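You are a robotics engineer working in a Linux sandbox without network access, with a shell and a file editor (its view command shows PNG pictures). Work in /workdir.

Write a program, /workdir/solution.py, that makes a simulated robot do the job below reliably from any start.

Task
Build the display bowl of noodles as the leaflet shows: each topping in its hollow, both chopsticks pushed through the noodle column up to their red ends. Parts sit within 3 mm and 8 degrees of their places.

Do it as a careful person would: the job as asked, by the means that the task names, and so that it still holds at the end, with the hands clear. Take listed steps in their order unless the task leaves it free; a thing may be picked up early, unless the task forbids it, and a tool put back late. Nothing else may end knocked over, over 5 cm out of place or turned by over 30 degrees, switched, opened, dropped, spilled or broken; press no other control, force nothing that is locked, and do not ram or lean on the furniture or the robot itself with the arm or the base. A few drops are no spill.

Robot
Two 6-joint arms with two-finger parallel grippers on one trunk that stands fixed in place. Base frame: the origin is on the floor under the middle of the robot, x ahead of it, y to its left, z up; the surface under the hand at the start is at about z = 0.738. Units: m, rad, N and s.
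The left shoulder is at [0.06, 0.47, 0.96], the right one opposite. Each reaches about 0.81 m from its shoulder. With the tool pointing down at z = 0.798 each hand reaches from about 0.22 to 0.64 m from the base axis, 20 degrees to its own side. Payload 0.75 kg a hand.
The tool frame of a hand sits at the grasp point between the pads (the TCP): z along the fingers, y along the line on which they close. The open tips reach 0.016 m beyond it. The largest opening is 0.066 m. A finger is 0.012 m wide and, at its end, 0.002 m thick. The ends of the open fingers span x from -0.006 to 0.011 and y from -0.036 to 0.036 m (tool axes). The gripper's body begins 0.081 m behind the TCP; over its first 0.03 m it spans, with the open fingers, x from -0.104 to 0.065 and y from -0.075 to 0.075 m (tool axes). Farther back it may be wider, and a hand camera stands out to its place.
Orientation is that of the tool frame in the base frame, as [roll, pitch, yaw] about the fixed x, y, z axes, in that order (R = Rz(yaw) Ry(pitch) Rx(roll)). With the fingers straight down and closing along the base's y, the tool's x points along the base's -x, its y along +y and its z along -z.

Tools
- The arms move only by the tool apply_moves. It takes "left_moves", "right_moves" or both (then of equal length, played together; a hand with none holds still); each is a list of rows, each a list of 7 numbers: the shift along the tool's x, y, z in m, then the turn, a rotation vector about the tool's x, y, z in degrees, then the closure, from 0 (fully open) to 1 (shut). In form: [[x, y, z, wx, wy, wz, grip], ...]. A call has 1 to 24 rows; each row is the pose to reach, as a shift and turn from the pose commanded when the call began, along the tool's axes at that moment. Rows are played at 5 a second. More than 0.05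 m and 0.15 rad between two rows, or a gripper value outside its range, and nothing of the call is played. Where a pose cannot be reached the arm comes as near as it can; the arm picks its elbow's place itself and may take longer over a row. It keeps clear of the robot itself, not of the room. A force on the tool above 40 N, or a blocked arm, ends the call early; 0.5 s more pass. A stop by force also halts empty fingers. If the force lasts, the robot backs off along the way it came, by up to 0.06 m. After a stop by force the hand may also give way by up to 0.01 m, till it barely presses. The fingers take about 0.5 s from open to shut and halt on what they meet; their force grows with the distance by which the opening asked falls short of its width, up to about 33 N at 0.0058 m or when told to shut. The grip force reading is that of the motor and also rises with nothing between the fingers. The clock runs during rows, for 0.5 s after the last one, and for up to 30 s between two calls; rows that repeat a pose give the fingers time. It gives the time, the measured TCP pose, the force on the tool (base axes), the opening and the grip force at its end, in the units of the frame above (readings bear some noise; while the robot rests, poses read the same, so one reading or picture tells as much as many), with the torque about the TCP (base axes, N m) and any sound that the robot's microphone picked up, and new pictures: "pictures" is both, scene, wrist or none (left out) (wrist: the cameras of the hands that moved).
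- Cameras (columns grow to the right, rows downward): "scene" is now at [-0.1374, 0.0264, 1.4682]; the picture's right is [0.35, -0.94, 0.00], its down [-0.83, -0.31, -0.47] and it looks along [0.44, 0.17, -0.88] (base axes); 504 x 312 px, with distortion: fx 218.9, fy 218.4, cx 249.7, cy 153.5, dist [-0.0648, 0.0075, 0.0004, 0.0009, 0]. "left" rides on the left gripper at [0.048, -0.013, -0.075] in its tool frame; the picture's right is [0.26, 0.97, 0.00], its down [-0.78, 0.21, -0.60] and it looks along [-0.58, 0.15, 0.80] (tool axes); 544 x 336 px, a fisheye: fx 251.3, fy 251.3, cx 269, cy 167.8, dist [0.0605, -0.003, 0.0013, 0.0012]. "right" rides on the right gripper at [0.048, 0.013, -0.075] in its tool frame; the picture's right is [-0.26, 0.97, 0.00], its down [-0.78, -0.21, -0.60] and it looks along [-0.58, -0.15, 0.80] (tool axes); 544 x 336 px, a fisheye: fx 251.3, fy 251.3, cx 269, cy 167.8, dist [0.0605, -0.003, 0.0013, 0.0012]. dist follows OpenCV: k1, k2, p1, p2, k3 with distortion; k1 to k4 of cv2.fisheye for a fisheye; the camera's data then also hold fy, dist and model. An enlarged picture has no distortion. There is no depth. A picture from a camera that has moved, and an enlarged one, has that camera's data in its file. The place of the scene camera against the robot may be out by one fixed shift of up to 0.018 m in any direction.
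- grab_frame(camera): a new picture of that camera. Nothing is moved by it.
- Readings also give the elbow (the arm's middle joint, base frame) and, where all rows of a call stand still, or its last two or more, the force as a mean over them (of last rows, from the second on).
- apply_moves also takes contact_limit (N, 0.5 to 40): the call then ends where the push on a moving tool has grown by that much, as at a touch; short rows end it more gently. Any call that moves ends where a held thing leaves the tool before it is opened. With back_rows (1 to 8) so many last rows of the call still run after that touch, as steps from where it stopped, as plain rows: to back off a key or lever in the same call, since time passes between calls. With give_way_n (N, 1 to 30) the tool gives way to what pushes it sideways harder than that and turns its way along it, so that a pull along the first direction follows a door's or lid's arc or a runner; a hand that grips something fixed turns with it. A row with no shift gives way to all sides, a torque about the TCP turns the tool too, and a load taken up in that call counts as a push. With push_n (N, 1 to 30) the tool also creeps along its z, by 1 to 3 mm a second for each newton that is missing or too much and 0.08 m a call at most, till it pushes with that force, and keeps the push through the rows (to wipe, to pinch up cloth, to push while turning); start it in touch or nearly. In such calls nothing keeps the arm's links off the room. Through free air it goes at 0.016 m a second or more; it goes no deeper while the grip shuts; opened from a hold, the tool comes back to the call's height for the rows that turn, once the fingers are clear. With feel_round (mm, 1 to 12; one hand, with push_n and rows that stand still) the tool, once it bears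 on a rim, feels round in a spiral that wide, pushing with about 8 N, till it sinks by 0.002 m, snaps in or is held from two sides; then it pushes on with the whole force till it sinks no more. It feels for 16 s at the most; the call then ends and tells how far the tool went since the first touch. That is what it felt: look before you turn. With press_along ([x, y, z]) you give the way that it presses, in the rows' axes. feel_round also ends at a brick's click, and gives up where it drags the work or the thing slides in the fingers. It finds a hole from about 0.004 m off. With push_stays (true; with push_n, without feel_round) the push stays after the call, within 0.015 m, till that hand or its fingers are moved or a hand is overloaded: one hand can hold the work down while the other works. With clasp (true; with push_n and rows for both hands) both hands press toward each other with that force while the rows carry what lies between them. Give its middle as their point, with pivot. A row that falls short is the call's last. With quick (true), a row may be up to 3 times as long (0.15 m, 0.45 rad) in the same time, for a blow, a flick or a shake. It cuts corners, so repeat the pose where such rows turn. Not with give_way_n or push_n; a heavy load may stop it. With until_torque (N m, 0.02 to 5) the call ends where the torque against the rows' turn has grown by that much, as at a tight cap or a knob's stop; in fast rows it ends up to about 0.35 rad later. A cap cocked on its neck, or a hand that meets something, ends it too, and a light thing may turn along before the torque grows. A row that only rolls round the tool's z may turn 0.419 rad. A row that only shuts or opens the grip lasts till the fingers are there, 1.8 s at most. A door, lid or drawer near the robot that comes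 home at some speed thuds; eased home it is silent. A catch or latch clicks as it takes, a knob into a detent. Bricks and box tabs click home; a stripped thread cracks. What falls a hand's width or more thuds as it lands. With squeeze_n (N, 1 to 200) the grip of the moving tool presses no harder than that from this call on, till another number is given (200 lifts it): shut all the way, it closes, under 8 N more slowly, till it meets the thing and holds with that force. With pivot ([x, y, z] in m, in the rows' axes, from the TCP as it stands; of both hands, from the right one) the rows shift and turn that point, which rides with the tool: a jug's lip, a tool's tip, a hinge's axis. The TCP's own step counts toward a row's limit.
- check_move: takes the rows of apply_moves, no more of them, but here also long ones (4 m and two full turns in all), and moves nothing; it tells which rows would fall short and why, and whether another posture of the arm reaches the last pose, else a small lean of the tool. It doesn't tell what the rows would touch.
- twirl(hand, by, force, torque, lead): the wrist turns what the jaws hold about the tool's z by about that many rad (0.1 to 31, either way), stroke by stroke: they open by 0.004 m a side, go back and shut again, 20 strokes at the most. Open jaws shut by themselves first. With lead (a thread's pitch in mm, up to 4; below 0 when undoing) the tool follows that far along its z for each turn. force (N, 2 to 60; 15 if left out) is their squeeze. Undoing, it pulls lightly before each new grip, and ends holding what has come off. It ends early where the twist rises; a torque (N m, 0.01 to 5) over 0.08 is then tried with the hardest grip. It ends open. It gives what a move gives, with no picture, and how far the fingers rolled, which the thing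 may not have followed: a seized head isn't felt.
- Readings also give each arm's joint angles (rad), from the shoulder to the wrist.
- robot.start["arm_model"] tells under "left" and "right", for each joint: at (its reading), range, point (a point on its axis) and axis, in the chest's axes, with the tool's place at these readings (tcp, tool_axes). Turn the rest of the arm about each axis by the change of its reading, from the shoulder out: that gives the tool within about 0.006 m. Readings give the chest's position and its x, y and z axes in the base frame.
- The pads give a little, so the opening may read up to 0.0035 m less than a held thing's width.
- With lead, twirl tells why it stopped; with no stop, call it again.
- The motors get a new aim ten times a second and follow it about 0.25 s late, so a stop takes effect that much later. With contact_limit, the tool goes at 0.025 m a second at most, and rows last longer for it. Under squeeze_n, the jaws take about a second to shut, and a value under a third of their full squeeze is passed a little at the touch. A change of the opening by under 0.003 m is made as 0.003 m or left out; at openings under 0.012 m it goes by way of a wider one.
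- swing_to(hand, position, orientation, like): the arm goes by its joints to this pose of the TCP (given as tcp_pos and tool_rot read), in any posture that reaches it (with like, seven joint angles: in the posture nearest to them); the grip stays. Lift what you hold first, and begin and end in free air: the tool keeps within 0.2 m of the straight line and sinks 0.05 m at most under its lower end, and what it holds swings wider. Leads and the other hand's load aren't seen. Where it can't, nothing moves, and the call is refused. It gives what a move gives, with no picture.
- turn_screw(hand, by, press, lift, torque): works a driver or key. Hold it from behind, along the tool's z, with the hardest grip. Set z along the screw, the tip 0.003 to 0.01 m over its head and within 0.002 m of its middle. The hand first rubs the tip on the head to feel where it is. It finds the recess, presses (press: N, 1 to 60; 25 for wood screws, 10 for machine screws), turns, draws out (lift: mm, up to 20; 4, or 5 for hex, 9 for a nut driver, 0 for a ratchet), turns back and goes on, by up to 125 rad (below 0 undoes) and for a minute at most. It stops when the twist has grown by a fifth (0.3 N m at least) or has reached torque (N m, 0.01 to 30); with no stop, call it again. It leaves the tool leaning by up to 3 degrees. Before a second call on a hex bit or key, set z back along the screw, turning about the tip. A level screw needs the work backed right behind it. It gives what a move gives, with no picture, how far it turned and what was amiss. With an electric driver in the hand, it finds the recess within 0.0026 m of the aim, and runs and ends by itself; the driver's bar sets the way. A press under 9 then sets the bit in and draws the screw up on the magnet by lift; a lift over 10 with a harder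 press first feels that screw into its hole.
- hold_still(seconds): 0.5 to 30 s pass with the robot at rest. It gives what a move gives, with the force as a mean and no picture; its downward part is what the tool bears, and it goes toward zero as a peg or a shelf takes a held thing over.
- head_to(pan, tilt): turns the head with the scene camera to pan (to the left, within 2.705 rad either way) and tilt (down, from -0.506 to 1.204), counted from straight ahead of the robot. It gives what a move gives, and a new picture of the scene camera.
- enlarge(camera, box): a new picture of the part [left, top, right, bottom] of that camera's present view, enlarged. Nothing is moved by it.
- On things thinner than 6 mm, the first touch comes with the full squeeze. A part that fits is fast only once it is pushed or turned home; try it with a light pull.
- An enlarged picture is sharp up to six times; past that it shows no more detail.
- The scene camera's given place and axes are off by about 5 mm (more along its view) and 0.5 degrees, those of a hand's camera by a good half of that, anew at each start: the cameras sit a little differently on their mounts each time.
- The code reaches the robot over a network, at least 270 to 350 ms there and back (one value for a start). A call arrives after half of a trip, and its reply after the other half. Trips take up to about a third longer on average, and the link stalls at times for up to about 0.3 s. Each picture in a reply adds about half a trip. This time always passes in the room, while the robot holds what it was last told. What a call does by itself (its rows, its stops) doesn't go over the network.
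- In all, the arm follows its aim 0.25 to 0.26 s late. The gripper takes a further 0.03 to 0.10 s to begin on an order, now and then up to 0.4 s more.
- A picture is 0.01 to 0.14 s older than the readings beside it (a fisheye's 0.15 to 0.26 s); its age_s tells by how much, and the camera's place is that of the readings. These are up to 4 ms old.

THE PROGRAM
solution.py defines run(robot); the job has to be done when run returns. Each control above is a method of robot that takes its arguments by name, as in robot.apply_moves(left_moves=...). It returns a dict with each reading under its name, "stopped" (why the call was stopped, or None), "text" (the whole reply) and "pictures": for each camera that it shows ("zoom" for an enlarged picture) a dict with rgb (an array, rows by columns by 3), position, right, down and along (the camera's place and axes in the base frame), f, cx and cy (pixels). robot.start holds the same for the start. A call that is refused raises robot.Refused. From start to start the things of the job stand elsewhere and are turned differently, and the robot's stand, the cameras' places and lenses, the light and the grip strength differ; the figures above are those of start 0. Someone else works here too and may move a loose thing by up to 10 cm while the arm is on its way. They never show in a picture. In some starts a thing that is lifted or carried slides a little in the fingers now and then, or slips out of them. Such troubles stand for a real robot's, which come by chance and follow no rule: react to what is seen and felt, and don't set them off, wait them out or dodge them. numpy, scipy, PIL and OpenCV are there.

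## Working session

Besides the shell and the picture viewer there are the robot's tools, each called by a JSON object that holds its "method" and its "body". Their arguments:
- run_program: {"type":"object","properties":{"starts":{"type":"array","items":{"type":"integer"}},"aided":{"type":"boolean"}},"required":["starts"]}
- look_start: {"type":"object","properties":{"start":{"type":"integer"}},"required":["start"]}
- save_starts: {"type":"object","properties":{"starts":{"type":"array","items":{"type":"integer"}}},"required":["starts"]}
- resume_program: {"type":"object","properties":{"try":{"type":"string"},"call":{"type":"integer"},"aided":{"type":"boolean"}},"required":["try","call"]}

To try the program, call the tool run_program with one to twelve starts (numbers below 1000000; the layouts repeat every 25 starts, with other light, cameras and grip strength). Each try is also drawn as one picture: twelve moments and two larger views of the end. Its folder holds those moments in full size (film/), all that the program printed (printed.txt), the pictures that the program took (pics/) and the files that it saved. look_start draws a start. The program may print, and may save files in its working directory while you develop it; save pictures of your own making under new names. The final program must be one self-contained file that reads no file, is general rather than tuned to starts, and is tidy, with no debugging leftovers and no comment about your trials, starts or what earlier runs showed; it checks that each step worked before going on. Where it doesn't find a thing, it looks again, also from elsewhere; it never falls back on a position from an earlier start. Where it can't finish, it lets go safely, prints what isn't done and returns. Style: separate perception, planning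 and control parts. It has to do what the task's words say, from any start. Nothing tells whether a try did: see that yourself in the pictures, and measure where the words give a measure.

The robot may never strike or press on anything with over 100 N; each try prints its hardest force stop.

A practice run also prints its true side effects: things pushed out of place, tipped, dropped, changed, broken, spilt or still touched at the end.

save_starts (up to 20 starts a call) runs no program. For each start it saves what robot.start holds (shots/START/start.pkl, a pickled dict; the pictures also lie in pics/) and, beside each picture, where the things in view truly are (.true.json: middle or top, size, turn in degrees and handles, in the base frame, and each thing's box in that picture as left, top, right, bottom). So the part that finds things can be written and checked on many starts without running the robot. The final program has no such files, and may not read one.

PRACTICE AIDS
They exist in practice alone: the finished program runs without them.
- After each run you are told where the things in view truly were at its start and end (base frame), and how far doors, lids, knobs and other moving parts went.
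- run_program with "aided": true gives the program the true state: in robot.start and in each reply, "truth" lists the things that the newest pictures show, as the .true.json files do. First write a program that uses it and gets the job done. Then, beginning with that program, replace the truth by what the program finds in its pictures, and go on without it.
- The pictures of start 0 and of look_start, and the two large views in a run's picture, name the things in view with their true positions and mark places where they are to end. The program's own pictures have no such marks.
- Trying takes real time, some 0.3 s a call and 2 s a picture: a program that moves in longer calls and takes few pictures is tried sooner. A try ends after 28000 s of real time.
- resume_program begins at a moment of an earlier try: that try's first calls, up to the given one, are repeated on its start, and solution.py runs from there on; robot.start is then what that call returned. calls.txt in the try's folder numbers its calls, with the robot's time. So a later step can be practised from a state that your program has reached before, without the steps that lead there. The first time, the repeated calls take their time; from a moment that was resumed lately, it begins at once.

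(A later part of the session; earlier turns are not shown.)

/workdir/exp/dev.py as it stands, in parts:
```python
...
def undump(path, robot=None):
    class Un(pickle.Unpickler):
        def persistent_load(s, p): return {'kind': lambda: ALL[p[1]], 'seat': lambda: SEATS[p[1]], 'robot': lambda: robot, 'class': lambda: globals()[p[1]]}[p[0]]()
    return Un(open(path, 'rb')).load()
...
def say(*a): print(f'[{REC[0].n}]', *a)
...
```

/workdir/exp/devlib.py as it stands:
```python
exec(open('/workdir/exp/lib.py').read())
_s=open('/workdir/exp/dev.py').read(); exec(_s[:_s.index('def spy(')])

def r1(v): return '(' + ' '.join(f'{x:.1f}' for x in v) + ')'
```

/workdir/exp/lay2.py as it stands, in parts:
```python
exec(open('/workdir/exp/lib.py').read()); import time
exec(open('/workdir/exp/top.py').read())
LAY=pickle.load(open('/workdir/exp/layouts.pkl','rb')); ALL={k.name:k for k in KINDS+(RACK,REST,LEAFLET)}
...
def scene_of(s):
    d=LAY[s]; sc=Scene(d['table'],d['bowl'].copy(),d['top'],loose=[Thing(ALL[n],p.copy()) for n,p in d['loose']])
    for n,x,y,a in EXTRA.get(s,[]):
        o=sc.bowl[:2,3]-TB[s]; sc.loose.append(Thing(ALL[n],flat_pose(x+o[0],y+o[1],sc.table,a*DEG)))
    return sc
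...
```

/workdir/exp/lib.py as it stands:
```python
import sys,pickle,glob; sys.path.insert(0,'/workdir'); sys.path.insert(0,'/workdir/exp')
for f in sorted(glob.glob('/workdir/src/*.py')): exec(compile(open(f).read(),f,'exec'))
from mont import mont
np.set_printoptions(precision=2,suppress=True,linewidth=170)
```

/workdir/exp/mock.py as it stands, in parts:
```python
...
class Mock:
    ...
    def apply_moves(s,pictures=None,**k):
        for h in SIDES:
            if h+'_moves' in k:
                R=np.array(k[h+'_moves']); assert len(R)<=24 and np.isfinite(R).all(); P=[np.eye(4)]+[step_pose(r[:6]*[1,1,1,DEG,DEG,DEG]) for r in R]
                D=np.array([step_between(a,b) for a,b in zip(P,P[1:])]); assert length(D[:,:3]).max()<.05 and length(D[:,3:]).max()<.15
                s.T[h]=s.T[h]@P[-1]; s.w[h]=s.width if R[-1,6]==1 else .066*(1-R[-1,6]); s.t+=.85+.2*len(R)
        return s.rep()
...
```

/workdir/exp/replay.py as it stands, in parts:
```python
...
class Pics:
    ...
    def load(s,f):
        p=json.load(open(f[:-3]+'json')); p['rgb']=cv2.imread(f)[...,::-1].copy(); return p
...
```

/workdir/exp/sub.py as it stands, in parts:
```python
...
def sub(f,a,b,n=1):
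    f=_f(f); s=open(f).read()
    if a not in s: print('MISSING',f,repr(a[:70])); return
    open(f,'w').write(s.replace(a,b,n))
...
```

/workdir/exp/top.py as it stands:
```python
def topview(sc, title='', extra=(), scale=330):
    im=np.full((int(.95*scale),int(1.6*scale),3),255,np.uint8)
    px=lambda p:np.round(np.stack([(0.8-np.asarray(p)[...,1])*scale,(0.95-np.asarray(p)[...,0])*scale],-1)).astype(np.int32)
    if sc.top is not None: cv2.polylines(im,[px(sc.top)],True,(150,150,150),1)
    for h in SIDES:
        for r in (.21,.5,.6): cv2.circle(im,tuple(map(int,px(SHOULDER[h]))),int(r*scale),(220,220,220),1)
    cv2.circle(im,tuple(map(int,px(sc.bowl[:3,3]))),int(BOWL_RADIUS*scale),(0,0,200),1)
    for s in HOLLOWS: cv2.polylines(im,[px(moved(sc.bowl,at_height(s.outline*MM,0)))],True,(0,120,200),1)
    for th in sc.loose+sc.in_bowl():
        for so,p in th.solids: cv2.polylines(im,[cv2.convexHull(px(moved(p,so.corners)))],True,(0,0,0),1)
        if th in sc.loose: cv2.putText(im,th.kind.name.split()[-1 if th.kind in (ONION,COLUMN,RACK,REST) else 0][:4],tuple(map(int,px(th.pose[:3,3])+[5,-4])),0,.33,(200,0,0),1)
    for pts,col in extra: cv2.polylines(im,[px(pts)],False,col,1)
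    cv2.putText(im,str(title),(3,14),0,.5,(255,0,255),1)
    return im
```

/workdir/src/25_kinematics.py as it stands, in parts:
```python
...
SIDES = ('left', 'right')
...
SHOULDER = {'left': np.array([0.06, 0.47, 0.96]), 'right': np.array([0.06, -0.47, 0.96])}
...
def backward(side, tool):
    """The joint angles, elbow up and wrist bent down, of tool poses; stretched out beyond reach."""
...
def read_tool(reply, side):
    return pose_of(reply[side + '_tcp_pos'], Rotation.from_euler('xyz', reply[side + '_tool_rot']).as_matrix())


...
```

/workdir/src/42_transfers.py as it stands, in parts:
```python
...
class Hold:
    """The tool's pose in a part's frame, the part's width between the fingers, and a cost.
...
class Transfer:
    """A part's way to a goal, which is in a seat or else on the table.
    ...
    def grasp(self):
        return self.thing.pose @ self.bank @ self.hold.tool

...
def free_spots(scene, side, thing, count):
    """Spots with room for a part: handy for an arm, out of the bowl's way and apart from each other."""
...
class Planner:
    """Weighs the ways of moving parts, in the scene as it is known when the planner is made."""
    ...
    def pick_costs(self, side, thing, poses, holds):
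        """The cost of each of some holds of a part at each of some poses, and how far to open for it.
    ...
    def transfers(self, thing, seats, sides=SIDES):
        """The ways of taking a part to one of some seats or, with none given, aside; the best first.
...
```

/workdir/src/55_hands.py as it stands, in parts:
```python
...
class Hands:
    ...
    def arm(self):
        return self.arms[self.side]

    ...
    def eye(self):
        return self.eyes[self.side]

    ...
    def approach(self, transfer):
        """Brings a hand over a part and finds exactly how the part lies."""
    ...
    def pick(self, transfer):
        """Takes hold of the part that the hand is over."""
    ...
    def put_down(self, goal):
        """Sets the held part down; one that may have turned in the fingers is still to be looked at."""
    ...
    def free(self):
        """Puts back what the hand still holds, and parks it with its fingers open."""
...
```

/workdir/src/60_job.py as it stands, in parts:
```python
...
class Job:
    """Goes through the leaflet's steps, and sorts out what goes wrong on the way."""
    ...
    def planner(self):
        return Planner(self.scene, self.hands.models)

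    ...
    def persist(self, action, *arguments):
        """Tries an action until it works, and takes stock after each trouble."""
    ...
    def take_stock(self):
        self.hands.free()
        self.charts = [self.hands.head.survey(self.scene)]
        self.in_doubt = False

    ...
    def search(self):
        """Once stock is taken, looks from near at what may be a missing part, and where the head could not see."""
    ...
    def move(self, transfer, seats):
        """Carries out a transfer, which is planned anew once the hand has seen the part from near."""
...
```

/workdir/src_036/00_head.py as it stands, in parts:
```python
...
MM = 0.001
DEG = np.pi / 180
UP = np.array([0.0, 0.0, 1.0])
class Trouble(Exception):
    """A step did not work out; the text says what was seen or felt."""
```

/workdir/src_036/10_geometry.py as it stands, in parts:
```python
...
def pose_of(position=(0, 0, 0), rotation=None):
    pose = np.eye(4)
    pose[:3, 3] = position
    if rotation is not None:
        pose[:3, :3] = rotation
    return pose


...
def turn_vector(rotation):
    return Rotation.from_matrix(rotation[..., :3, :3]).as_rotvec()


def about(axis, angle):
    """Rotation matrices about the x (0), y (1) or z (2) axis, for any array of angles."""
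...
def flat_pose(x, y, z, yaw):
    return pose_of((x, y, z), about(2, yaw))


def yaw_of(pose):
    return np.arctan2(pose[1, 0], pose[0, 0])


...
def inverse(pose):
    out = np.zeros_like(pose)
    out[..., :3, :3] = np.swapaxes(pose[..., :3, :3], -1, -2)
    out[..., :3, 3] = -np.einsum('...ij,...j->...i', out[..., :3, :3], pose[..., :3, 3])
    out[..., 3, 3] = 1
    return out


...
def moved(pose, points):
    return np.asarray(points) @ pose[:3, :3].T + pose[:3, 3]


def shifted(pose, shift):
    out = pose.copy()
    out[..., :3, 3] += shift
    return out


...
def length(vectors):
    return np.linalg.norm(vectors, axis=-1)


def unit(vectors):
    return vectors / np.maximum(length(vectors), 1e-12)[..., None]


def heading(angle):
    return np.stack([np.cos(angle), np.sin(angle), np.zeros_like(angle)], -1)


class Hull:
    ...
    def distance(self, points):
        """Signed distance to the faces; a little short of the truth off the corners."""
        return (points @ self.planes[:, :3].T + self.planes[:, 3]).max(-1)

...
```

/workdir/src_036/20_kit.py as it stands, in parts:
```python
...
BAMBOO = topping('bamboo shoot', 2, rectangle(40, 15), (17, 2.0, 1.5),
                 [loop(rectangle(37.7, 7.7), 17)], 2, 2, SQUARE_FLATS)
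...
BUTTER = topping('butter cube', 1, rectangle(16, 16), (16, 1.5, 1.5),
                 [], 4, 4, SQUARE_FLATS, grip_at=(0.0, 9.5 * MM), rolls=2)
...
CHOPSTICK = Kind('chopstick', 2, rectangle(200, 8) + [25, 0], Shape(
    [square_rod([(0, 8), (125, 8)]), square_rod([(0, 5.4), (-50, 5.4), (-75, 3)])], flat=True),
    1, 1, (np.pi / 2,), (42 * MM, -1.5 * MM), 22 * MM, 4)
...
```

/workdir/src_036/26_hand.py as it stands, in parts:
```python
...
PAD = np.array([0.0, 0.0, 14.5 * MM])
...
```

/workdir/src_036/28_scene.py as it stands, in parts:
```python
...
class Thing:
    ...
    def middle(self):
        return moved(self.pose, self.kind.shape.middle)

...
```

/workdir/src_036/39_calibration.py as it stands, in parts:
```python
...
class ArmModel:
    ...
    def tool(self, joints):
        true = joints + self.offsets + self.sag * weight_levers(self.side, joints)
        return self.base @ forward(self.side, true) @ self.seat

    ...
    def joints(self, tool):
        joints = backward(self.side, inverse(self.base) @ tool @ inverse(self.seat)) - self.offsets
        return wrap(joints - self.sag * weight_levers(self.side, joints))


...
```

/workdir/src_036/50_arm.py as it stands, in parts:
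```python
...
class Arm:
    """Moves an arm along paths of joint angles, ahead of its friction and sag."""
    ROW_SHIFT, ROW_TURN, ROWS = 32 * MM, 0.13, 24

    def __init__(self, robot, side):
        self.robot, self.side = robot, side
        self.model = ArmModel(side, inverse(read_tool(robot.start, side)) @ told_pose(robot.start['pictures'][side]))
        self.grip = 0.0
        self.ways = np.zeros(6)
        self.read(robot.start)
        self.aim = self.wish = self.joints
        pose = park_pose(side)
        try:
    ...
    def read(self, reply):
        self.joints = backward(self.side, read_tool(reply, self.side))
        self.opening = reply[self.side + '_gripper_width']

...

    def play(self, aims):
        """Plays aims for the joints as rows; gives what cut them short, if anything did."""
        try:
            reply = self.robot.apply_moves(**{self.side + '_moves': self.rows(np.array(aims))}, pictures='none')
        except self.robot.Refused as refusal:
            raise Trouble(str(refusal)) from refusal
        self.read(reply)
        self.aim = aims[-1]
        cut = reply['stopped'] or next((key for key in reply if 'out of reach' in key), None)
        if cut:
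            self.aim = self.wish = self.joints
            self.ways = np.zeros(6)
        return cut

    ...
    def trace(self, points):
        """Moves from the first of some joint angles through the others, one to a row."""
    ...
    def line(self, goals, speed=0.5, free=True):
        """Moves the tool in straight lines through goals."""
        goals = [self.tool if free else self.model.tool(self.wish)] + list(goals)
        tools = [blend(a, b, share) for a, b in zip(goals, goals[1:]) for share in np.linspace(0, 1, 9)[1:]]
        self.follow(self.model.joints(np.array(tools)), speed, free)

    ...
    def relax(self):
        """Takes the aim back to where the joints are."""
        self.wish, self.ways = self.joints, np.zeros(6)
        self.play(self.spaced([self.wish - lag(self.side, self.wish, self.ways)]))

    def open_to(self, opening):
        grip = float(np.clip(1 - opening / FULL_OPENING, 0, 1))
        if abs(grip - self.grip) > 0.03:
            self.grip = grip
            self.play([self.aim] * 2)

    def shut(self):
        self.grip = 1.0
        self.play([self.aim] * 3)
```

View /tmp/m.png

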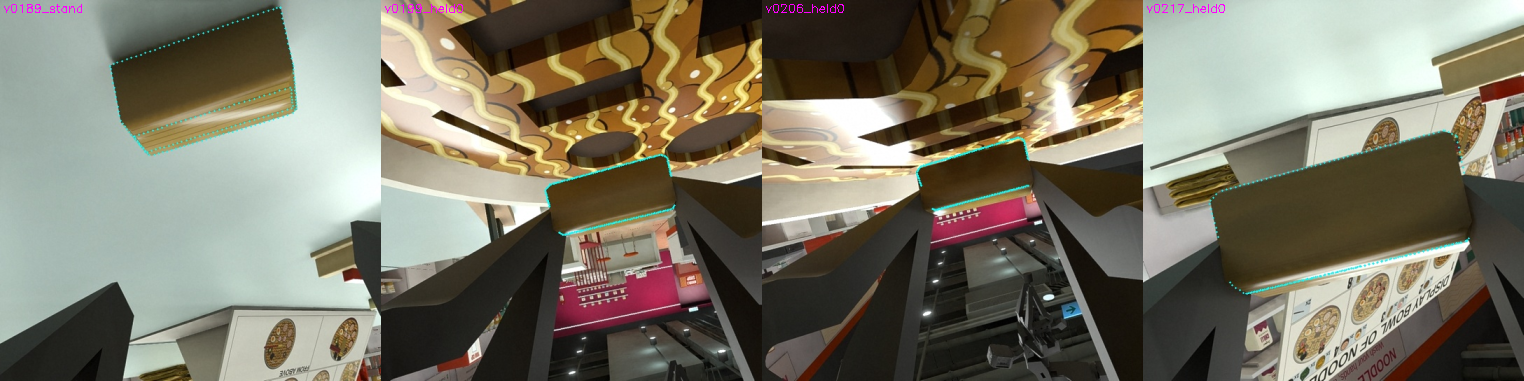

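```bash
cd /workdir; python3 - <<'E'
import glob,re,collections
n=0; P=collections.Counter(); F=collections.Counter()
for f in sorted(glob.glob('runs/0[234]*/trace.txt')):
    if int(f[5:8]) not in (27,30,35,40): continue
    last=''
    for l in open(f):
        if 'picked' in l:
            last=' '.join(l.split()); p=int(re.search(r'pitch (\S+)',l).group(1))
            if 'None' not in l and 'chopstick' not in l: P[p]+=1
        if 'enter 0 False' in l: F[p]+=1
        m=re.search(r'held (\S+) \(([^)]*)\)',l)
        if m:
            n+=1
            v=[float(x) for x in m.group(2).split()]
            if max(abs(v[3]),abs(v[4]))>6: print(f[5:16],' '.join(l.split())[:60],'<=',last[:70])
        if 'CUT' in l: print(f[5:16],' '.join(l.split())[:90],'<=',last[:70])
print(n, [(p,P[p],F[p]) for p in sorted(P)])
E
cat src/40_room.py src/26_hand.py
```

```text
027_start19 [170] CUT right hand out of reach, approached as far as the arm can <= [162] picked bamboo shoot w 38.9 cost 8.1 pitch 40 bank 0 2
027_start19 [301] CUT stopped in row 5 (left hand): the held thing left the tool; the commanded pose i <= [300] picked pork slice w 48.3 cost 0.6 pitch 10 bank 0 8
027_start38 [272] CUT stopped in row 7 (left hand): the held thing left the tool; the commanded pose i <= [271] picked egg half w 35.2 cost 0.5 pitch -10 bank 0 4
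027_start7/ [299] CUT stopped in row 7 (left hand): the held thing left the tool; the commanded pose i <= [298] picked pork slice w 48.2 cost 0.2 pitch 10 bank 0 6
027_start7/ [375] CUT stopped in row 6 (right hand): the held thing left the tool; the commanded pose  <= [374] picked sweetcorn w 40.6 cost 0.3 pitch 10 bank 0 9
030_start41 [113] held 0.78 (-2.5 0.2 1.6 -0.2 6.8 -0.4) sd (0.2 0.1 0.3 <= [111] picked bamboo shoot w 13.9 cost 1.3 pitch 20 bank 0 2
030_start60 [277] CUT stopped in row 4 (left hand): the held thing left the tool; the commanded pose i <= [274] picked pork slice w 48.4 cost 0.0 pitch -0 bank 0 6
035_start54 [162] held 0.71 (0.6 0.0 -0.1 -0.3 -6.9 -0.2) <= [159] picked bamboo shoot w 14.1 cost 2.2 pitch 30 bank 0 2
035_start63 [429] held 0.77 (0.3 -2.6 -3.2 -9.7 -0.3 -0.4) <= [426] picked butter cube w 14.7 cost 1.5 pitch 30 bank 0 15
035_start66 [301] CUT stopped in row 12 (left hand): the held thing left the tool; the commanded pose  <= [300] picked pork slice w 48.3 cost 0.0 pitch -0 bank 0 6
040_start20 [577] held 0.85 (2.9 -0.1 0.5 -0.3 8.1 0.3) <= [573] picked chopstick w 6.9 cost 3.9 pitch -30 bank 90 16
040_start69 [166] CUT right hand out of reach, approached as far as the arm can <= [158] picked bamboo shoot w 13.8 cost 8.9 pitch -40 bank 0 2
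040_start69 [199] held 0.73 (0.1 1.0 -0.6 12.0 0.1 0.4) <= [196] picked bamboo shoot w 39.0 cost 11.4 pitch -50 bank 0 2
040_start69 [206] held 0.72 (-0.1 -1.3 -2.0 8.9 1.3 0.4) <= [196] picked bamboo shoot w 39.0 cost 11.4 pitch -50 bank 0 2
040_start69 [213] CUT stopped in row 3 (right hand): the force on the tool passed its limit at 40 N (t <= [196] picked bamboo shoot w 39.0 cost 11.4 pitch -50 bank 0 2
040_start69 [217] held 0.74 (0.5 2.6 2.0 -10.2 -1.2 -0.4) <= [196] picked bamboo shoot w 39.0 cost 11.4 pitch -50 bank 0 2
1459 [(-50, 2, 1), (-40, 12, 0), (-30, 6, 1), (-20, 11, 1), (-10, 30, 1), (0, 316, 14), (10, 121, 19), (20, 78, 11), (30, 43, 5), (40, 9, 0)]
# ======================================================================================
# Planning: room to move in
# ======================================================================================

PATCH_RADIUS = 70 * MM


class Relief:
    """The heights of solids on a square grid, with each solid widened by a margin."""

    def __init__(self, solids, floor, middle, half, step, margin):
        self.solids, self.corner, self.step = solids, np.asarray(middle)[:2] - half, step
        run = np.arange(int(2 * half / step) + 1) * step
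        self.heights = np.full((len(run), len(run)), float(floor))
        for solid, pose in solids:
            corners = moved(pose, solid.corners)
            low = np.clip((corners.min(0)[:2] - margin - self.corner) / step, 0, len(run)).astype(int)
            high = np.clip((corners.max(0)[:2] + margin - self.corner) / step + 2, 0, len(run)).astype(int)
            if (high <= low).any():
                continue
            planes = solid.planes @ inverse(pose)
            x, y = self.corner[0] + run[low[0]:high[0], None, None], self.corner[1] + run[low[1]:high[1], None]
            room = margin * length(planes[:, :2]) - planes[:, 3] - x * planes[:, 0] - y * planes[:, 1]
            up = planes[:, 2] > -1e-6
            top = (room[..., up] / np.maximum(planes[up, 2], 1e-6)).min(-1)
            bottom = (room[..., ~up] / planes[~up, 2]).max(-1)
            window = self.heights[low[0]:high[0], low[1]:high[1]]
            np.maximum(window, np.where(top > bottom, np.minimum(top, corners[:, 2].max()), floor), out=window)

    def over(self, points):
        """How high the solids stand over points."""
        cells = np.clip((points[..., :2] - self.corner) / self.step + 0.5, 0, len(self.heights) - 1).astype(int)
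        return self.heights[cells[..., 0], cells[..., 1]] - points[..., 2]

    def lift(self, poses, points):
        """How far points that ride with each of many poses have to rise to clear the solids."""
        return self.over(points @ np.swapaxes(poses[..., :3, :3], -1, -2) + poses[..., None, :3, 3]).max(-1)


def table_relief(scene, margin, bowl=True):
    return Relief(scene.solids(bowl=bowl), scene.table, (0.4, 0.0), 0.9, 4 * MM, margin)


@lru_cache(maxsize=None)
def fingertip_points(opening_in_mm):
    return skin(fingers(opening_in_mm * MM)[::2], 3.5 * MM)


@lru_cache(maxsize=None)
def hand_points(side, opening_in_mm):
    return skin(fingers(opening_in_mm * MM)[1::2] + hand_body(side), 18 * MM)


def travel_path(model, start, goal, relief, points, gap):
    """Joint angles that take the points up, over all that is in the way, and down to a goal."""
    end = model.joints(goal)
    share = np.linspace(0, 1, 60)
    path = start + (end - start) * share[:, None]
    tools = model.tool(path)
    direct = tools[0, 2, 3] + (tools[-1, 2, 3] - tools[0, 2, 3]) * share
    lifts = np.maximum(relief.lift(tools, points) + gap, body_lift(model.side, forward(model.side, path), 20 * MM))
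    heights = np.maximum(tools[:, 2, 3] + lifts, direct)
    heights = np.minimum(np.maximum.accumulate(heights), np.maximum.accumulate(heights[::-1])[::-1])
    run = np.r_[0, np.cumsum(length(np.diff(tools[:, :2, 3], axis=0)))]
    heights = (heights - 0.8 * np.maximum(np.abs(run[:, None] - run) - 30 * MM, 0)).max(1)
    heights = np.r_[np.linspace(direct[0], heights[0], 10), heights, np.linspace(heights[-1], direct[-1], 10)]
    tools = np.concatenate([tools[[0] * 10], tools, tools[[-1] * 10]])
    tools[:, 2, 3] = heights
    return np.clip(np.unwrap(model.joints(tools), axis=0), np.minimum(JOINT_LOW, start), np.maximum(JOINT_HIGH, start))


def viewpoints(model, relief, target, gap):
    """Tool poses from which a hand's camera looks down at a target, the handiest first."""
    toward = target - SHOULDER[model.side]
    azimuth = np.arctan2(toward[1], toward[0])
    tools = []
    leans, rolls, distances = (-0.45, -0.2, 0.05, 0.3, 0.55), np.arange(-2.7, 2.8, 0.45), (0.19, 0.24, 0.3, 0.37, 0.45)
    for aside, lean, roll, far in itertools.product((-0.9, 0, 0.9), leans, rolls, distances):
        tool = tool_pose((0, 0, 0), azimuth + aside, lean, roll)
        camera = tool @ model.mount
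        if camera[2, 2] < -0.5:
            tools.append((shifted(tool, target - far * camera[:3, 2] - camera[:3, 3]), 14 * far + 4 * camera[2, 2]))
    tools, costs = map(np.array, zip(*tools))
    costs += posture_costs(model, tools)
    points = np.vstack([hand_points(model.side, 66), fingertip_points(66)[::9]])
    costs[relief.lift(tools, points) > -gap] = np.inf
    eyes = (tools @ model.mount)[:, :3, 3]
    for point in target + at_height(ring(10 * MM, 4), 5 * MM):
        costs += 2 * np.any([solid.hides(moved(inverse(pose), point), moved(inverse(pose), eyes))
                             for solid, pose in relief.solids], 0)
    order = np.argsort(costs)[:np.isfinite(costs).sum()]
    return tools[order], costs[order]


def second_viewpoint(model, relief, tool, target):
    """A tool pose near a given one from which the hand's camera sees a target from another side."""
    way = unit((tool @ model.mount)[:3, 3] - target)
    tools = np.array([pose_of(target, turn(22 * DEG * unit(np.cross(way, side)))) @ shifted(tool, way * back - target)
                      for side in at_height(ring(1, 12), 0) for back in (0, 20 * MM, 50 * MM)])
    eyes = (tools @ model.mount)[:, :3, 3] - target
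    lifts = np.maximum(relief.lift(tools, np.vstack([hand_points(model.side, 50), fingertip_points(30)[::5]])), 0)
    costs = np.minimum(posture_costs(model, tools), 50) + 300 * lifts + 10 * length(eyes) - 3 * unit(eyes)[:, 2]
    return shifted(tools, UP * lifts[:, None])[costs.argmin()]


def varied_viewpoints(model, relief, target, count):
    """Viewpoints that differ as much as they can in each joint."""
    tools, costs = viewpoints(model, relief, target, 55 * MM)
    joints = model.joints(tools) * [2, 2, 2, 2, 2, 0.7]
    chosen = [0] if len(tools) else []
    while 0 < len(chosen) < min(count, len(tools)):
        chosen.append(np.argmax(length(joints[:, None] - joints[chosen]).min(1) - 0.4 * costs))
    return tools[chosen]


def viewpoints_around(models, relief, target, count):
    """The hand that sees a target best, and its tool poses for views from different sides."""
    ranked = {side: viewpoints(model, relief, target, 60 * MM) for side, model in models.items()}
    side = min(ranked, key=lambda each: ranked[each][1].min(initial=np.inf))
    tools, costs = ranked[side]
    ways = unit((tools @ models[side].mount)[:, :3, 3] - target)
    chosen = [0] if len(tools) else []
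    while 0 < len(chosen) < min(count, len(tools)):
        chosen.append(np.argmin(costs - 6 * np.minimum(length(ways[:, None] - ways[chosen]).min(1), 1)))
    return side, tools[chosen]


def likeliest_unseen(scene, kinds):
    """How likely a part of some kinds is to lie at the likeliest patch of unseen spots, and its innermost spot."""
    spots = scene.unseen
    if not len(spots):
        return 0.0, None
    nearness = 1 - 0.7 * np.min([scene.remoteness(kind, spots) * (kind in scene.lost) for kind in kinds], 0)
    weights = np.where(inside_by(scene.top, spots) > 0, 1, 0.3) * nearness ** 3
    patch = max((length(spots - spot) < PATCH_RADIUS for spot in spots), key=lambda near: weights[near].sum())
    return 0.55 * nearness[patch].max(), spots[length(spots - spots[patch].mean(0)).argmin()]
# ======================================================================================
# The hands as a model
# ======================================================================================

FULL_OPENING = 66 * MM
PAD = np.array([0.0, 0.0, 14.5 * MM])
FINGER_SECTIONS = ((16, -5, 5, 0, 0.7), (-14, -16.3, 10.6, 3.3, 15.4), (-56, -29, 25, 8, 29), (-81, -29, 25, 8, 29))


def finger(sign, opening, sections=FINGER_SECTIONS):
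    """A finger in the tool frame, from its sections: z, the span of x, and the span of y."""
    return Hull(np.array([[x, sign * (y + opening / MM / 2), z] for z, *xs, inner, outer in sections
                          for x in xs for y in (inner, outer)]) * MM)


def fingers(opening):
    return [finger(sign, opening, FINGER_SECTIONS[k:k + n]) for sign in (1, -1) for k, n in ((0, 2), (1, 3))]


def hand_body(side):
    """The gripper's body, its camera, its bracket and the wrist, in the tool frame."""
    low, high = sorted((-2 * MIRROR[side], 28 * MIRROR[side]))
    return [box((-42, -77, -118), (34, 77, -79)), box((28, low, -104), (64, high, -74)),
            box((-120, -26, -148), (-30, 26, -100)), box((-34, -34, -240), (34, 34, -116))]


DECK_EDGE = np.array([0.17, 0.831])
SHOULDER_FOOT = np.array([0.101, 0.888])
GUARD_BALLS = np.array([[0, y * sign, z, radius] for sign in (1, -1) for y, z, radius in (
    (30, -5, 26.5), (30, -48, 43), (21, -90, 63), (0, -150, 50), (0, -200, 60))]) * MM


def body_gaps(side, tools):
    """How far the balls by which the robot guards a hand lie beyond and above its deck and its shoulder's foot."""
    middles = GUARD_BALLS[:, :3] @ np.swapaxes(tools[..., :3, :3], -1, -2) + tools[..., None, :3, 3]
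    around = np.stack([length(middles[..., :2] - SHOULDER[side][:2]), middles[..., 2]], -1)
    return np.stack([middles[..., ::2] - DECK_EDGE, around - SHOULDER_FOOT], -3)


def body_room(side, tools):
    """How far a hand is from the robot's body, at tool poses as the robot reads them."""
    return (length(np.maximum(body_gaps(side, tools), 0)) - GUARD_BALLS[:, 3]).min((-1, -2))


def body_lift(side, tools, room):
    """How far a hand has to rise to have some room from the robot's body."""
    beyond, above = np.moveaxis(body_gaps(side, tools), -1, 0)
    lacking = (GUARD_BALLS[:, 3] + room) ** 2 - np.maximum(beyond, 0) ** 2
    return np.where(lacking > 0, np.sqrt(np.abs(lacking)) - above, -np.inf).max((-1, -2))
```

```bash
cd /workdir; cat > exp/t_q3.py <<'E'
exec(open('/workdir/exp/devlib.py').read())
n,job,(t,seats)=undump('runs/040_start70/snap475.pkl')
sc=job.scene; th=t.thing; P=job.planner()
print('planned', t.hold.width, t.hold.cost, t.cost, 'pitch', np.degrees(np.arccos(-t.grasp[2,2])), P.models['right'].joints(t.grasp))
m=P.models['right']
log=pickle.load(open('runs/040_start70/log.pkl','rb'))
n2,job2,_=undump('runs/040_start70/snap486.pkl')
b=[x for x in job2.scene.loose if x.kind is BUTTER][0]; m2=job2.hands.models['right']
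for n,name,k,r in log:
    if 482<=n<=486:
        T=m2.tool(backward('right',read_tool(r,'right'))); print(n,'cube centre in tool',r1(moved(inverse(T),b.middle)*1e3), 'pad-centre', r1((moved(T,PAD)-b.middle)*1e3))
for side in SIDES:
  rows=[]
  directions = yaw_of(th.pose) + np.arange(32) * np.pi / 16
  spans = (th.corners - th.middle) @ heading(directions).T; widths=np.ptp(spans,axis=0)
  par=list(itertools.product(range(32), np.arange(-54, 55, 3), (-8,-4,0,4)))
  holds=[Hold(th.level @ pose_of(UP*4*MM*abs(np.sin(p*DEG)), about(2, directions[k]-np.pi/2)@about(1,np.pi+p*DEG)) @ pose_of(-PAD-UP*bk*MM), widths[k]) for k,p,bk in par]
  (c,),(o,)=P.pick_costs(side,th,[th.pose],holds)
  best={}
  for (k,p,bk),x in zip(par,c):
    key=(min(k%8,8-k%8)*11.25,bk)
    if x<best.get(key,(np.inf,))[0]: best[key]=(round(x,1),p)
  print(side,sorted(best.items()))
E
python3 exp/t_q3.py | sed 's/np.float64//g; s/np.int64//g'
```

```text
planned 0.022194217490913312 3.1810923983559065 26.06907021037152 pitch 45.00000000000001 [ 0.62  1.18  0.74  0.42  0.53 -0.58]
482 cube centre in tool (-4.9 0.9 21.5) pad-centre (-1.4 -0.2 8.5)
483 cube centre in tool (-2.6 -1.9 21.0) pad-centre (-0.3 -3.1 6.6)
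484 cube centre in tool (2.8 -0.1 19.2) pad-centre (-3.4 -3.9 1.7)
485 cube centre in tool (-2.9 1.4 20.7) pad-centre (-2.4 -0.5 6.5)
486 cube centre in tool (-5.8 0.9 22.5) pad-centre (-1.5 -0.2 9.8)
left []
right [((33.75, 4), ((5.5), (-45)))]
```

```bash
cd /workdir; cat exp/lay2.py | head -40; cat > exp/t_q4.py <<'E'
exec(open('/workdir/exp/devlib.py').read())
exec(open('/workdir/exp/top.py').read())
def table(P,th,side='right'):
  directions = yaw_of(th.pose) + np.arange(32) * np.pi / 16
  spans = (th.corners - th.middle) @ heading(directions).T; widths=np.ptp(spans,axis=0)
  par=list(itertools.product(range(32), [p for p in np.arange(-54, 55, 3) if abs(p)>30], (-4,0,4)))
  holds=[]
  for k,p,bk in par:
    R=about(2, directions[k]-np.pi/2)@about(1,np.pi+p*DEG)
    holds.append(Hold(th.level @ pose_of(-unit(R[:,2]*[1,1,0])*bk*MM, R) @ pose_of(-PAD), widths[k]))
  (c,),(o,)=P.pick_costs(side,th,[th.pose],holds)
  best={}
  for (k,p,bk),x in zip(par,c):
    key=(min(k%8,8-k%8)*11,bk)
    if x<best.get(key,(np.inf,))[0]: best[key]=(round(float(x),1),int(p))
  return ' '.join(f'{k}:{v}' for k,v in sorted(best.items()))
for run,sn in (('040_start70',475),):
  n,job,(t,seats)=undump(f'runs/{run}/snap{sn}.pkl')
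  sc=job.scene; th=t.thing; M=job.hands.models
  print([(x.kind.name,r1(x.middle*1e3)) for x in sc.loose], sc.table)
  print('all',table(Planner(sc,M),th))
  print('no chop',table(Planner(replace(sc,loose=[x for x in sc.loose if x.kind is not CHOPSTICK]),M),th))
  s2=replace(sc,loose=[th]); print('nothing',table(Planner(s2,M),th))
  s3=replace(sc,bowl=shifted(sc.bowl,[0,.15,0]),loose=[x for x in sc.loose if x.kind is not CHOPSTICK]); print('no chop, bowl away',table(Planner(s3,M),th))
  s3=replace(s3,loose=[th]); print('nothing, bowl away',table(Planner(s3,M),th))
  s3=replace(sc,bowl=shifted(sc.bowl,[0,-.2,0]),loose=[th]); print('left: nothing, bowl away',table(Planner(s3,M),th,'left'))
  cv2.imwrite('/tmp/m.png',topview(sc))
E
python3 exp/t_q4.py
```

```text
exec(open('/workdir/exp/lib.py').read()); import time
exec(open('/workdir/exp/top.py').read())
LAY=pickle.load(open('/workdir/exp/layouts.pkl','rb')); ALL={k.name:k for k in KINDS+(RACK,REST,LEAFLET)}
log=pickle.load(open('/workdir/runs/010_start0/log.pkl','rb')); st=log[0][2]
models={h:ArmModel(h,inverse(read_tool(st,h))@told_pose(st['pictures'][h])) for h in SIDES}
del log
EXTRA={20:[('egg half',.664,.118,-7),('sweetcorn',.553,-.043,138)],24:[('egg half',.622,.091,-70)],21:[('fish cake',.6,.1,0)],
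 69:[('fish cake',.216,.222,-43),('fish cake',.583,.262,6),('sweetcorn',.222,.148,149),('butter cube',.589,.15,77)]}
TB={20:(.477,.151),21:(.403,.105),24:(.439,.097),69:(.415,.16)}
def scene_of(s):
    d=LAY[s]; sc=Scene(d['table'],d['bowl'].copy(),d['top'],loose=[Thing(ALL[n],p.copy()) for n,p in d['loose']])
    for n,x,y,a in EXTRA.get(s,[]):
        o=sc.bowl[:2,3]-TB[s]; sc.loose.append(Thing(ALL[n],flat_pose(x+o[0],y+o[1],sc.table,a*DEG)))
    return sc
def pitch(t): return round(np.arcsin(t.hold.tool[2,0])/DEG)
MODELS=pickle.load(open('/workdir/exp/models.pkl','rb'))
def models_of(k):
    ms={h:ArmModel(h,None) for h in SIDES}
    for h in SIDES: vars(ms[h]).update(MODELS[k][h])
    return ms
def shifted_scene(sc,d):
    return Scene(sc.table+d[2],shifted(sc.bowl,d),sc.top+d[:2],loose=[Thing(t.kind,shifted(t.pose,d)) for t in sc.loose])
def tell(w,ms):
    g=w.grasp; m=ms[w.side]
    return f"{w.side[0]} {'seat' if w.seat else 'stop'} c{w.cost:.1f} tilt{np.arccos(-g[2,2])/DEG:.0f} cam{'up' if g[2,0]>0 else 'dn'} w{w.hold.width/MM:.0f}-{w.hold.give/MM:.0f} h{(moved(g,PAD)[2]-w.thing.corners[:,2].min())/MM:.0f} q1={m.joints(g)[1]:.3f}"
[('leaflet', '(824.5 95.1 883.4)'), ('chopstick', '(553.4 -139.3 778.7)'), ('seaweed sheet', '(681.5 349.9 794.9)'), ('seaweed sheet', '(677.7 429.8 794.9)'), ('chopstick rest', '(572.0 -175.5 765.7)'), ('seaweed rack', '(682.8 391.3 765.3)'), ('butter cube', '(620.4 -21.1 764.7)'), ('noodle column', '(451.1 -299.7 822.2)'), ('chopstick', '(507.4 -406.2 760.7)')] 0.7567408825072494
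all 
no chop (33, -4):(5.7, -51) (33, 0):(5.2, -48) (33, 4):(4.4, 42)
nothing (22, 4):(6.9, -54) (33, -4):(5.4, -51) (33, 0):(4.8, -48) (33, 4):(4.1, 42)
no chop, bowl away (22, 0):(7.0, -54) (22, 4):(6.0, -51) (33, -4):(5.2, -51) (33, 0):(4.6, -48) (33, 4):(3.5, 42) (44, -4):(4.8, -48) (44, 0):(4.2, -48) (44, 4):(3.8, -45)
nothing, bowl away (22, 0):(7.0, -54) (22, 4):(6.0, -51) (33, -4):(5.2, -51) (33, 0):(4.6, -48) (33, 4):(3.5, 42) (44, -4):(4.7, -48) (44, 0):(4.1, -48) (44, 4):(3.8, -48)
left: nothing, bowl away (22, 4):(6.1, -51) (33, -4):(8.2, -54) (33, 0):(6.2, -51) (33, 4):(5.3, -48) (44, 0):(7.3, -54) (44, 4):(5.8, -51)
```

View /tmp/m.png

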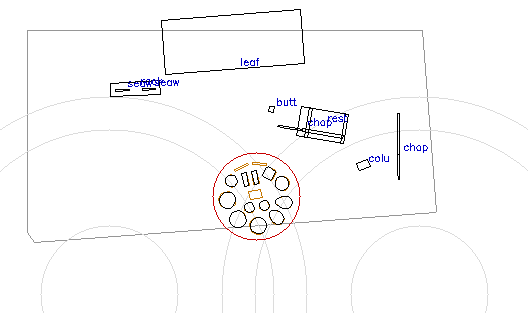

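```bash
cd /workdir; cp -r src src_040; cat exp/sub.py; grep -n "stands_free" src/20_kit.py; python3 - <<'E'
exec(open('/workdir/exp/sub.py').read())
sub('50','''    def play(self, aims):
        """Plays aims for the joints as rows; gives what cut them short, if anything did."""
        try:
            reply = self.robot.apply_moves(**{self.side + '_moves': self.rows(np.array(aims))}, pictures='none')
''','''    def play(self, aims, **options):
        """Plays aims for the joints as rows; gives what cut them short, if anything did."""
        options[self.side + '_moves'] = self.rows(np.array(aims))
        try:
            reply = self.robot.apply_moves(pictures='none', **options)
''')
sub('50','''    def shut(self):
        self.grip = 1.0
        self.play([self.aim] * 3)''','''    def shut(self, gently=False):
        """Shuts the fingers; if gently, the full squeeze comes only once they have stopped."""
        self.grip = 1.0
        if gently:
            self.play([self.aim] * 8, squeeze_n=self.GENTLE_SQUEEZE)
            self.play([self.aim] * 3, squeeze_n=self.FULL_SQUEEZE)
        else:
            self.play([self.aim] * 3)''')
sub('50','''    ROW_SHIFT, ROW_TURN, ROWS = 32 * MM, 0.13, 24
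''','''    ROW_SHIFT, ROW_TURN, ROWS = 32 * MM, 0.13, 24
    GENTLE_SQUEEZE, FULL_SQUEEZE = 3, 200
''')
E
cat > exp/x14.py <<'E'
# stress test of skew holds (aided)
def experiment(robot):
    job = Job(robot); H = job.hands; sc = job.scene
    job.take_stock()
    th = min([t for t in sc.loose if t.kind is BUTTER] or [t for t in sc.loose if t.kind is BAMBOO], key=lambda t: min(length(t.middle - SHOULDER[s]) for s in SIDES))
    side = min(SIDES, key=lambda s: length(th.middle - SHOULDER[s])); kind = th.kind
    job.persist(H.calibrate, side)
    def truth(near):
        c = [t for t in robot.truth if kind.name.split()[0] in t['name']]
        return min(c, key=lambda t: length(np.array(t['centre'])[:2] - near[:2])) if c else None
    home = free_spots(sc, side, th, 1)[0]
    say('part', kind.name, side, th.middle, home, truth(th.middle))
    job.move(job.planner().transfers(th, [], [side])[0], [])
    rng = np.random.default_rng(int(th.middle[0] * 1e6))
    trials = [(k, past, sq) for k in (2, 3, 4) for past in (0, -4, -7) for sq in (0, 3)] + [(3, 4, 0), (4, 4, 0)]
    for i in rng.permutation(len(trials)):
        skew, past, sq = trials[i]
        th = sc.loose[-1]
        def way():
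            directions = yaw_of(th.pose) + np.arange(32) * np.pi / 16
            spans = (th.corners - th.middle) @ heading(directions).T; widths = np.ptp(spans, axis=0); holds = []
            for k, p in itertools.product(range(32), (-50, -45, 40)):
                if min(k % 8, 8 - k % 8) != skew or widths[k] > 45 * MM: continue
                R = about(2, directions[k] - np.pi / 2) @ about(1, np.pi + p * DEG)
                holds.append(Hold(th.level @ pose_of((unit(R[:, 2] * [1, 1, 0]) * past - 1.5 * UP) * MM, R) @ pose_of(-PAD), widths[k], 2.0 * (p > 0), widths[k] - widths.min()))
            (c,), (o,) = job.planner().pick_costs(side, th, [th.pose], holds)
            c = c + length(turn_vector(inverse(H.arm.tool) @ th.pose @ np.array([h.tool for h in holds])))
            k = c.argmin()
            if not np.isfinite(c[k]): raise Trouble('no hold')
            return Transfer(side, th, holds[k], np.eye(4), o[k], c[k])
        Arm.shut = lambda a, gently=False: (setattr(a, 'grip', 1.0), a.play([a.aim] * (8 if sq else 3), squeeze_n=sq or 200))
        ok, t0 = False, truth(th.middle)
        try:
            H.approach(way()); t = way(); t0 = truth(th.middle); mid = th.middle
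            try: H.pick(t); ok = True
            finally:
                t1 = truth(mid); off = (moved(H.arm.tool, PAD) - moved(t.grasp, PAD)) * 1e3
                say('TRIAL', skew, past, sq, 'ok' if ok else 'MISS', f'w {H.arm.opening * 1e3:.1f}/{t.hold.width * 1e3:.1f}', 'ahead,up', r1([off @ unit(t.grasp[:3, 2] * [1, 1, 0]), off[2]]), t0 and t1 and ('moved', r1((np.array(t1['centre']) - t0['centre']) * 1e3), t1['yaw'] - t0['yaw'], t1['tilt']))
            goal = H.origin.copy(); goal[:2, 3] = home
            H.put_down(goal); sc.doubtful.clear()
            t2 = truth(goal[:3, 3]); say('   after', t2 and (t2['tilt'], t2['centre']))
        except Trouble as e:
            say('   trouble', e); H.arm.relax()
            if H.held: H.held = None; sc.loose.append(th)
            H.arm.open_to(30 * MM); H.arm.line([shifted(H.arm.tool, UP * 50 * MM)])
        th = sc.loose[-1]; t2 = truth(th.middle)
        if t2 and t0:
            th.pose = flat_pose(*(mid[:2] + np.array(t2['centre'][:2]) - t0['centre'][:2]), sc.table, t2['yaw'] * DEG)
    Arm.shut = None
    H.free()
E
./build_exp.sh x14; python3 - <<'E'
exec(open('/workdir/exp/lay2.py').read())
for s in range(25):
    try: sc=scene_of(s)
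    except KeyError: continue
    for t in sc.loose:
        if t.kind is BUTTER: print(s,np.round(t.middle[:2],2),round(min(length((t.middle-SHOULDER[h])[:2]) for h in SIDES),2), round(min(x.distance(t.middle) for x in sc.loose if x is not t),3),end=' | ')
E
```

```text
import os
def _f(f): return '/workdir/src/'+[x for x in os.listdir('/workdir/src') if x.startswith(f)][0] if len(f)==2 else f
def sub(f,a,b,n=1):
    f=_f(f); s=open(f).read()
    if a not in s: print('MISSING',f,repr(a[:70])); return
    open(f,'w').write(s.replace(a,b,n))
def cut(f,a,b,new=''):
    f=_f(f); s=open(f).read()
    try: i=s.index(a); j=s.index(b,i+1) if b else len(s)
    except ValueError: print('MISSING cut',f,repr(a[:50]),repr(b)); open('/tmp/lost.txt','a').write(new); return ''
    open(f,'w').write(s[:i]+new+s[j:]); return s[i:j]
64:    def stands_free(self):
0 [ 0.23 -0.28] 0.25 0.123 | 1 [ 0.38 -0.11] 0.48 0.072 | 2 [ 0.66 -0.15] 0.68 0.069 | 3 [ 0.37 -0.27] 0.36 0.077 | 4 [ 0.42 -0.47] 0.36 0.095 | 5 [ 0.29 -0.4 ] 0.24 0.066 | 6 [ 0.33 -0.22] 0.37 0.066 | 7 [ 0.32 -0.23] 0.36 0.061 | 8 [ 0.3  -0.21] 0.35 0.054 | 9 [0.28 0.02] 0.5 0.155 | 11 [ 0.5  -0.42] 0.45 0.034 | 12 [ 0.41 -0.36] 0.37 0.046 | 13 [ 0.72 -0.42] 0.66 0.05 | 19 [0.59 0.16] 0.62 0.062 | 20 [ 0.62 -0.  ] 0.73 0.028 | 21 [ 0.27 -0.33] 0.25 0.106 | 22 [ 0.71 -0.21] 0.7 0.058 | 23 [ 0.41 -0.03] 0.56 0.054 | 24 [0.28 0.04] 0.48 0.091 | 
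```

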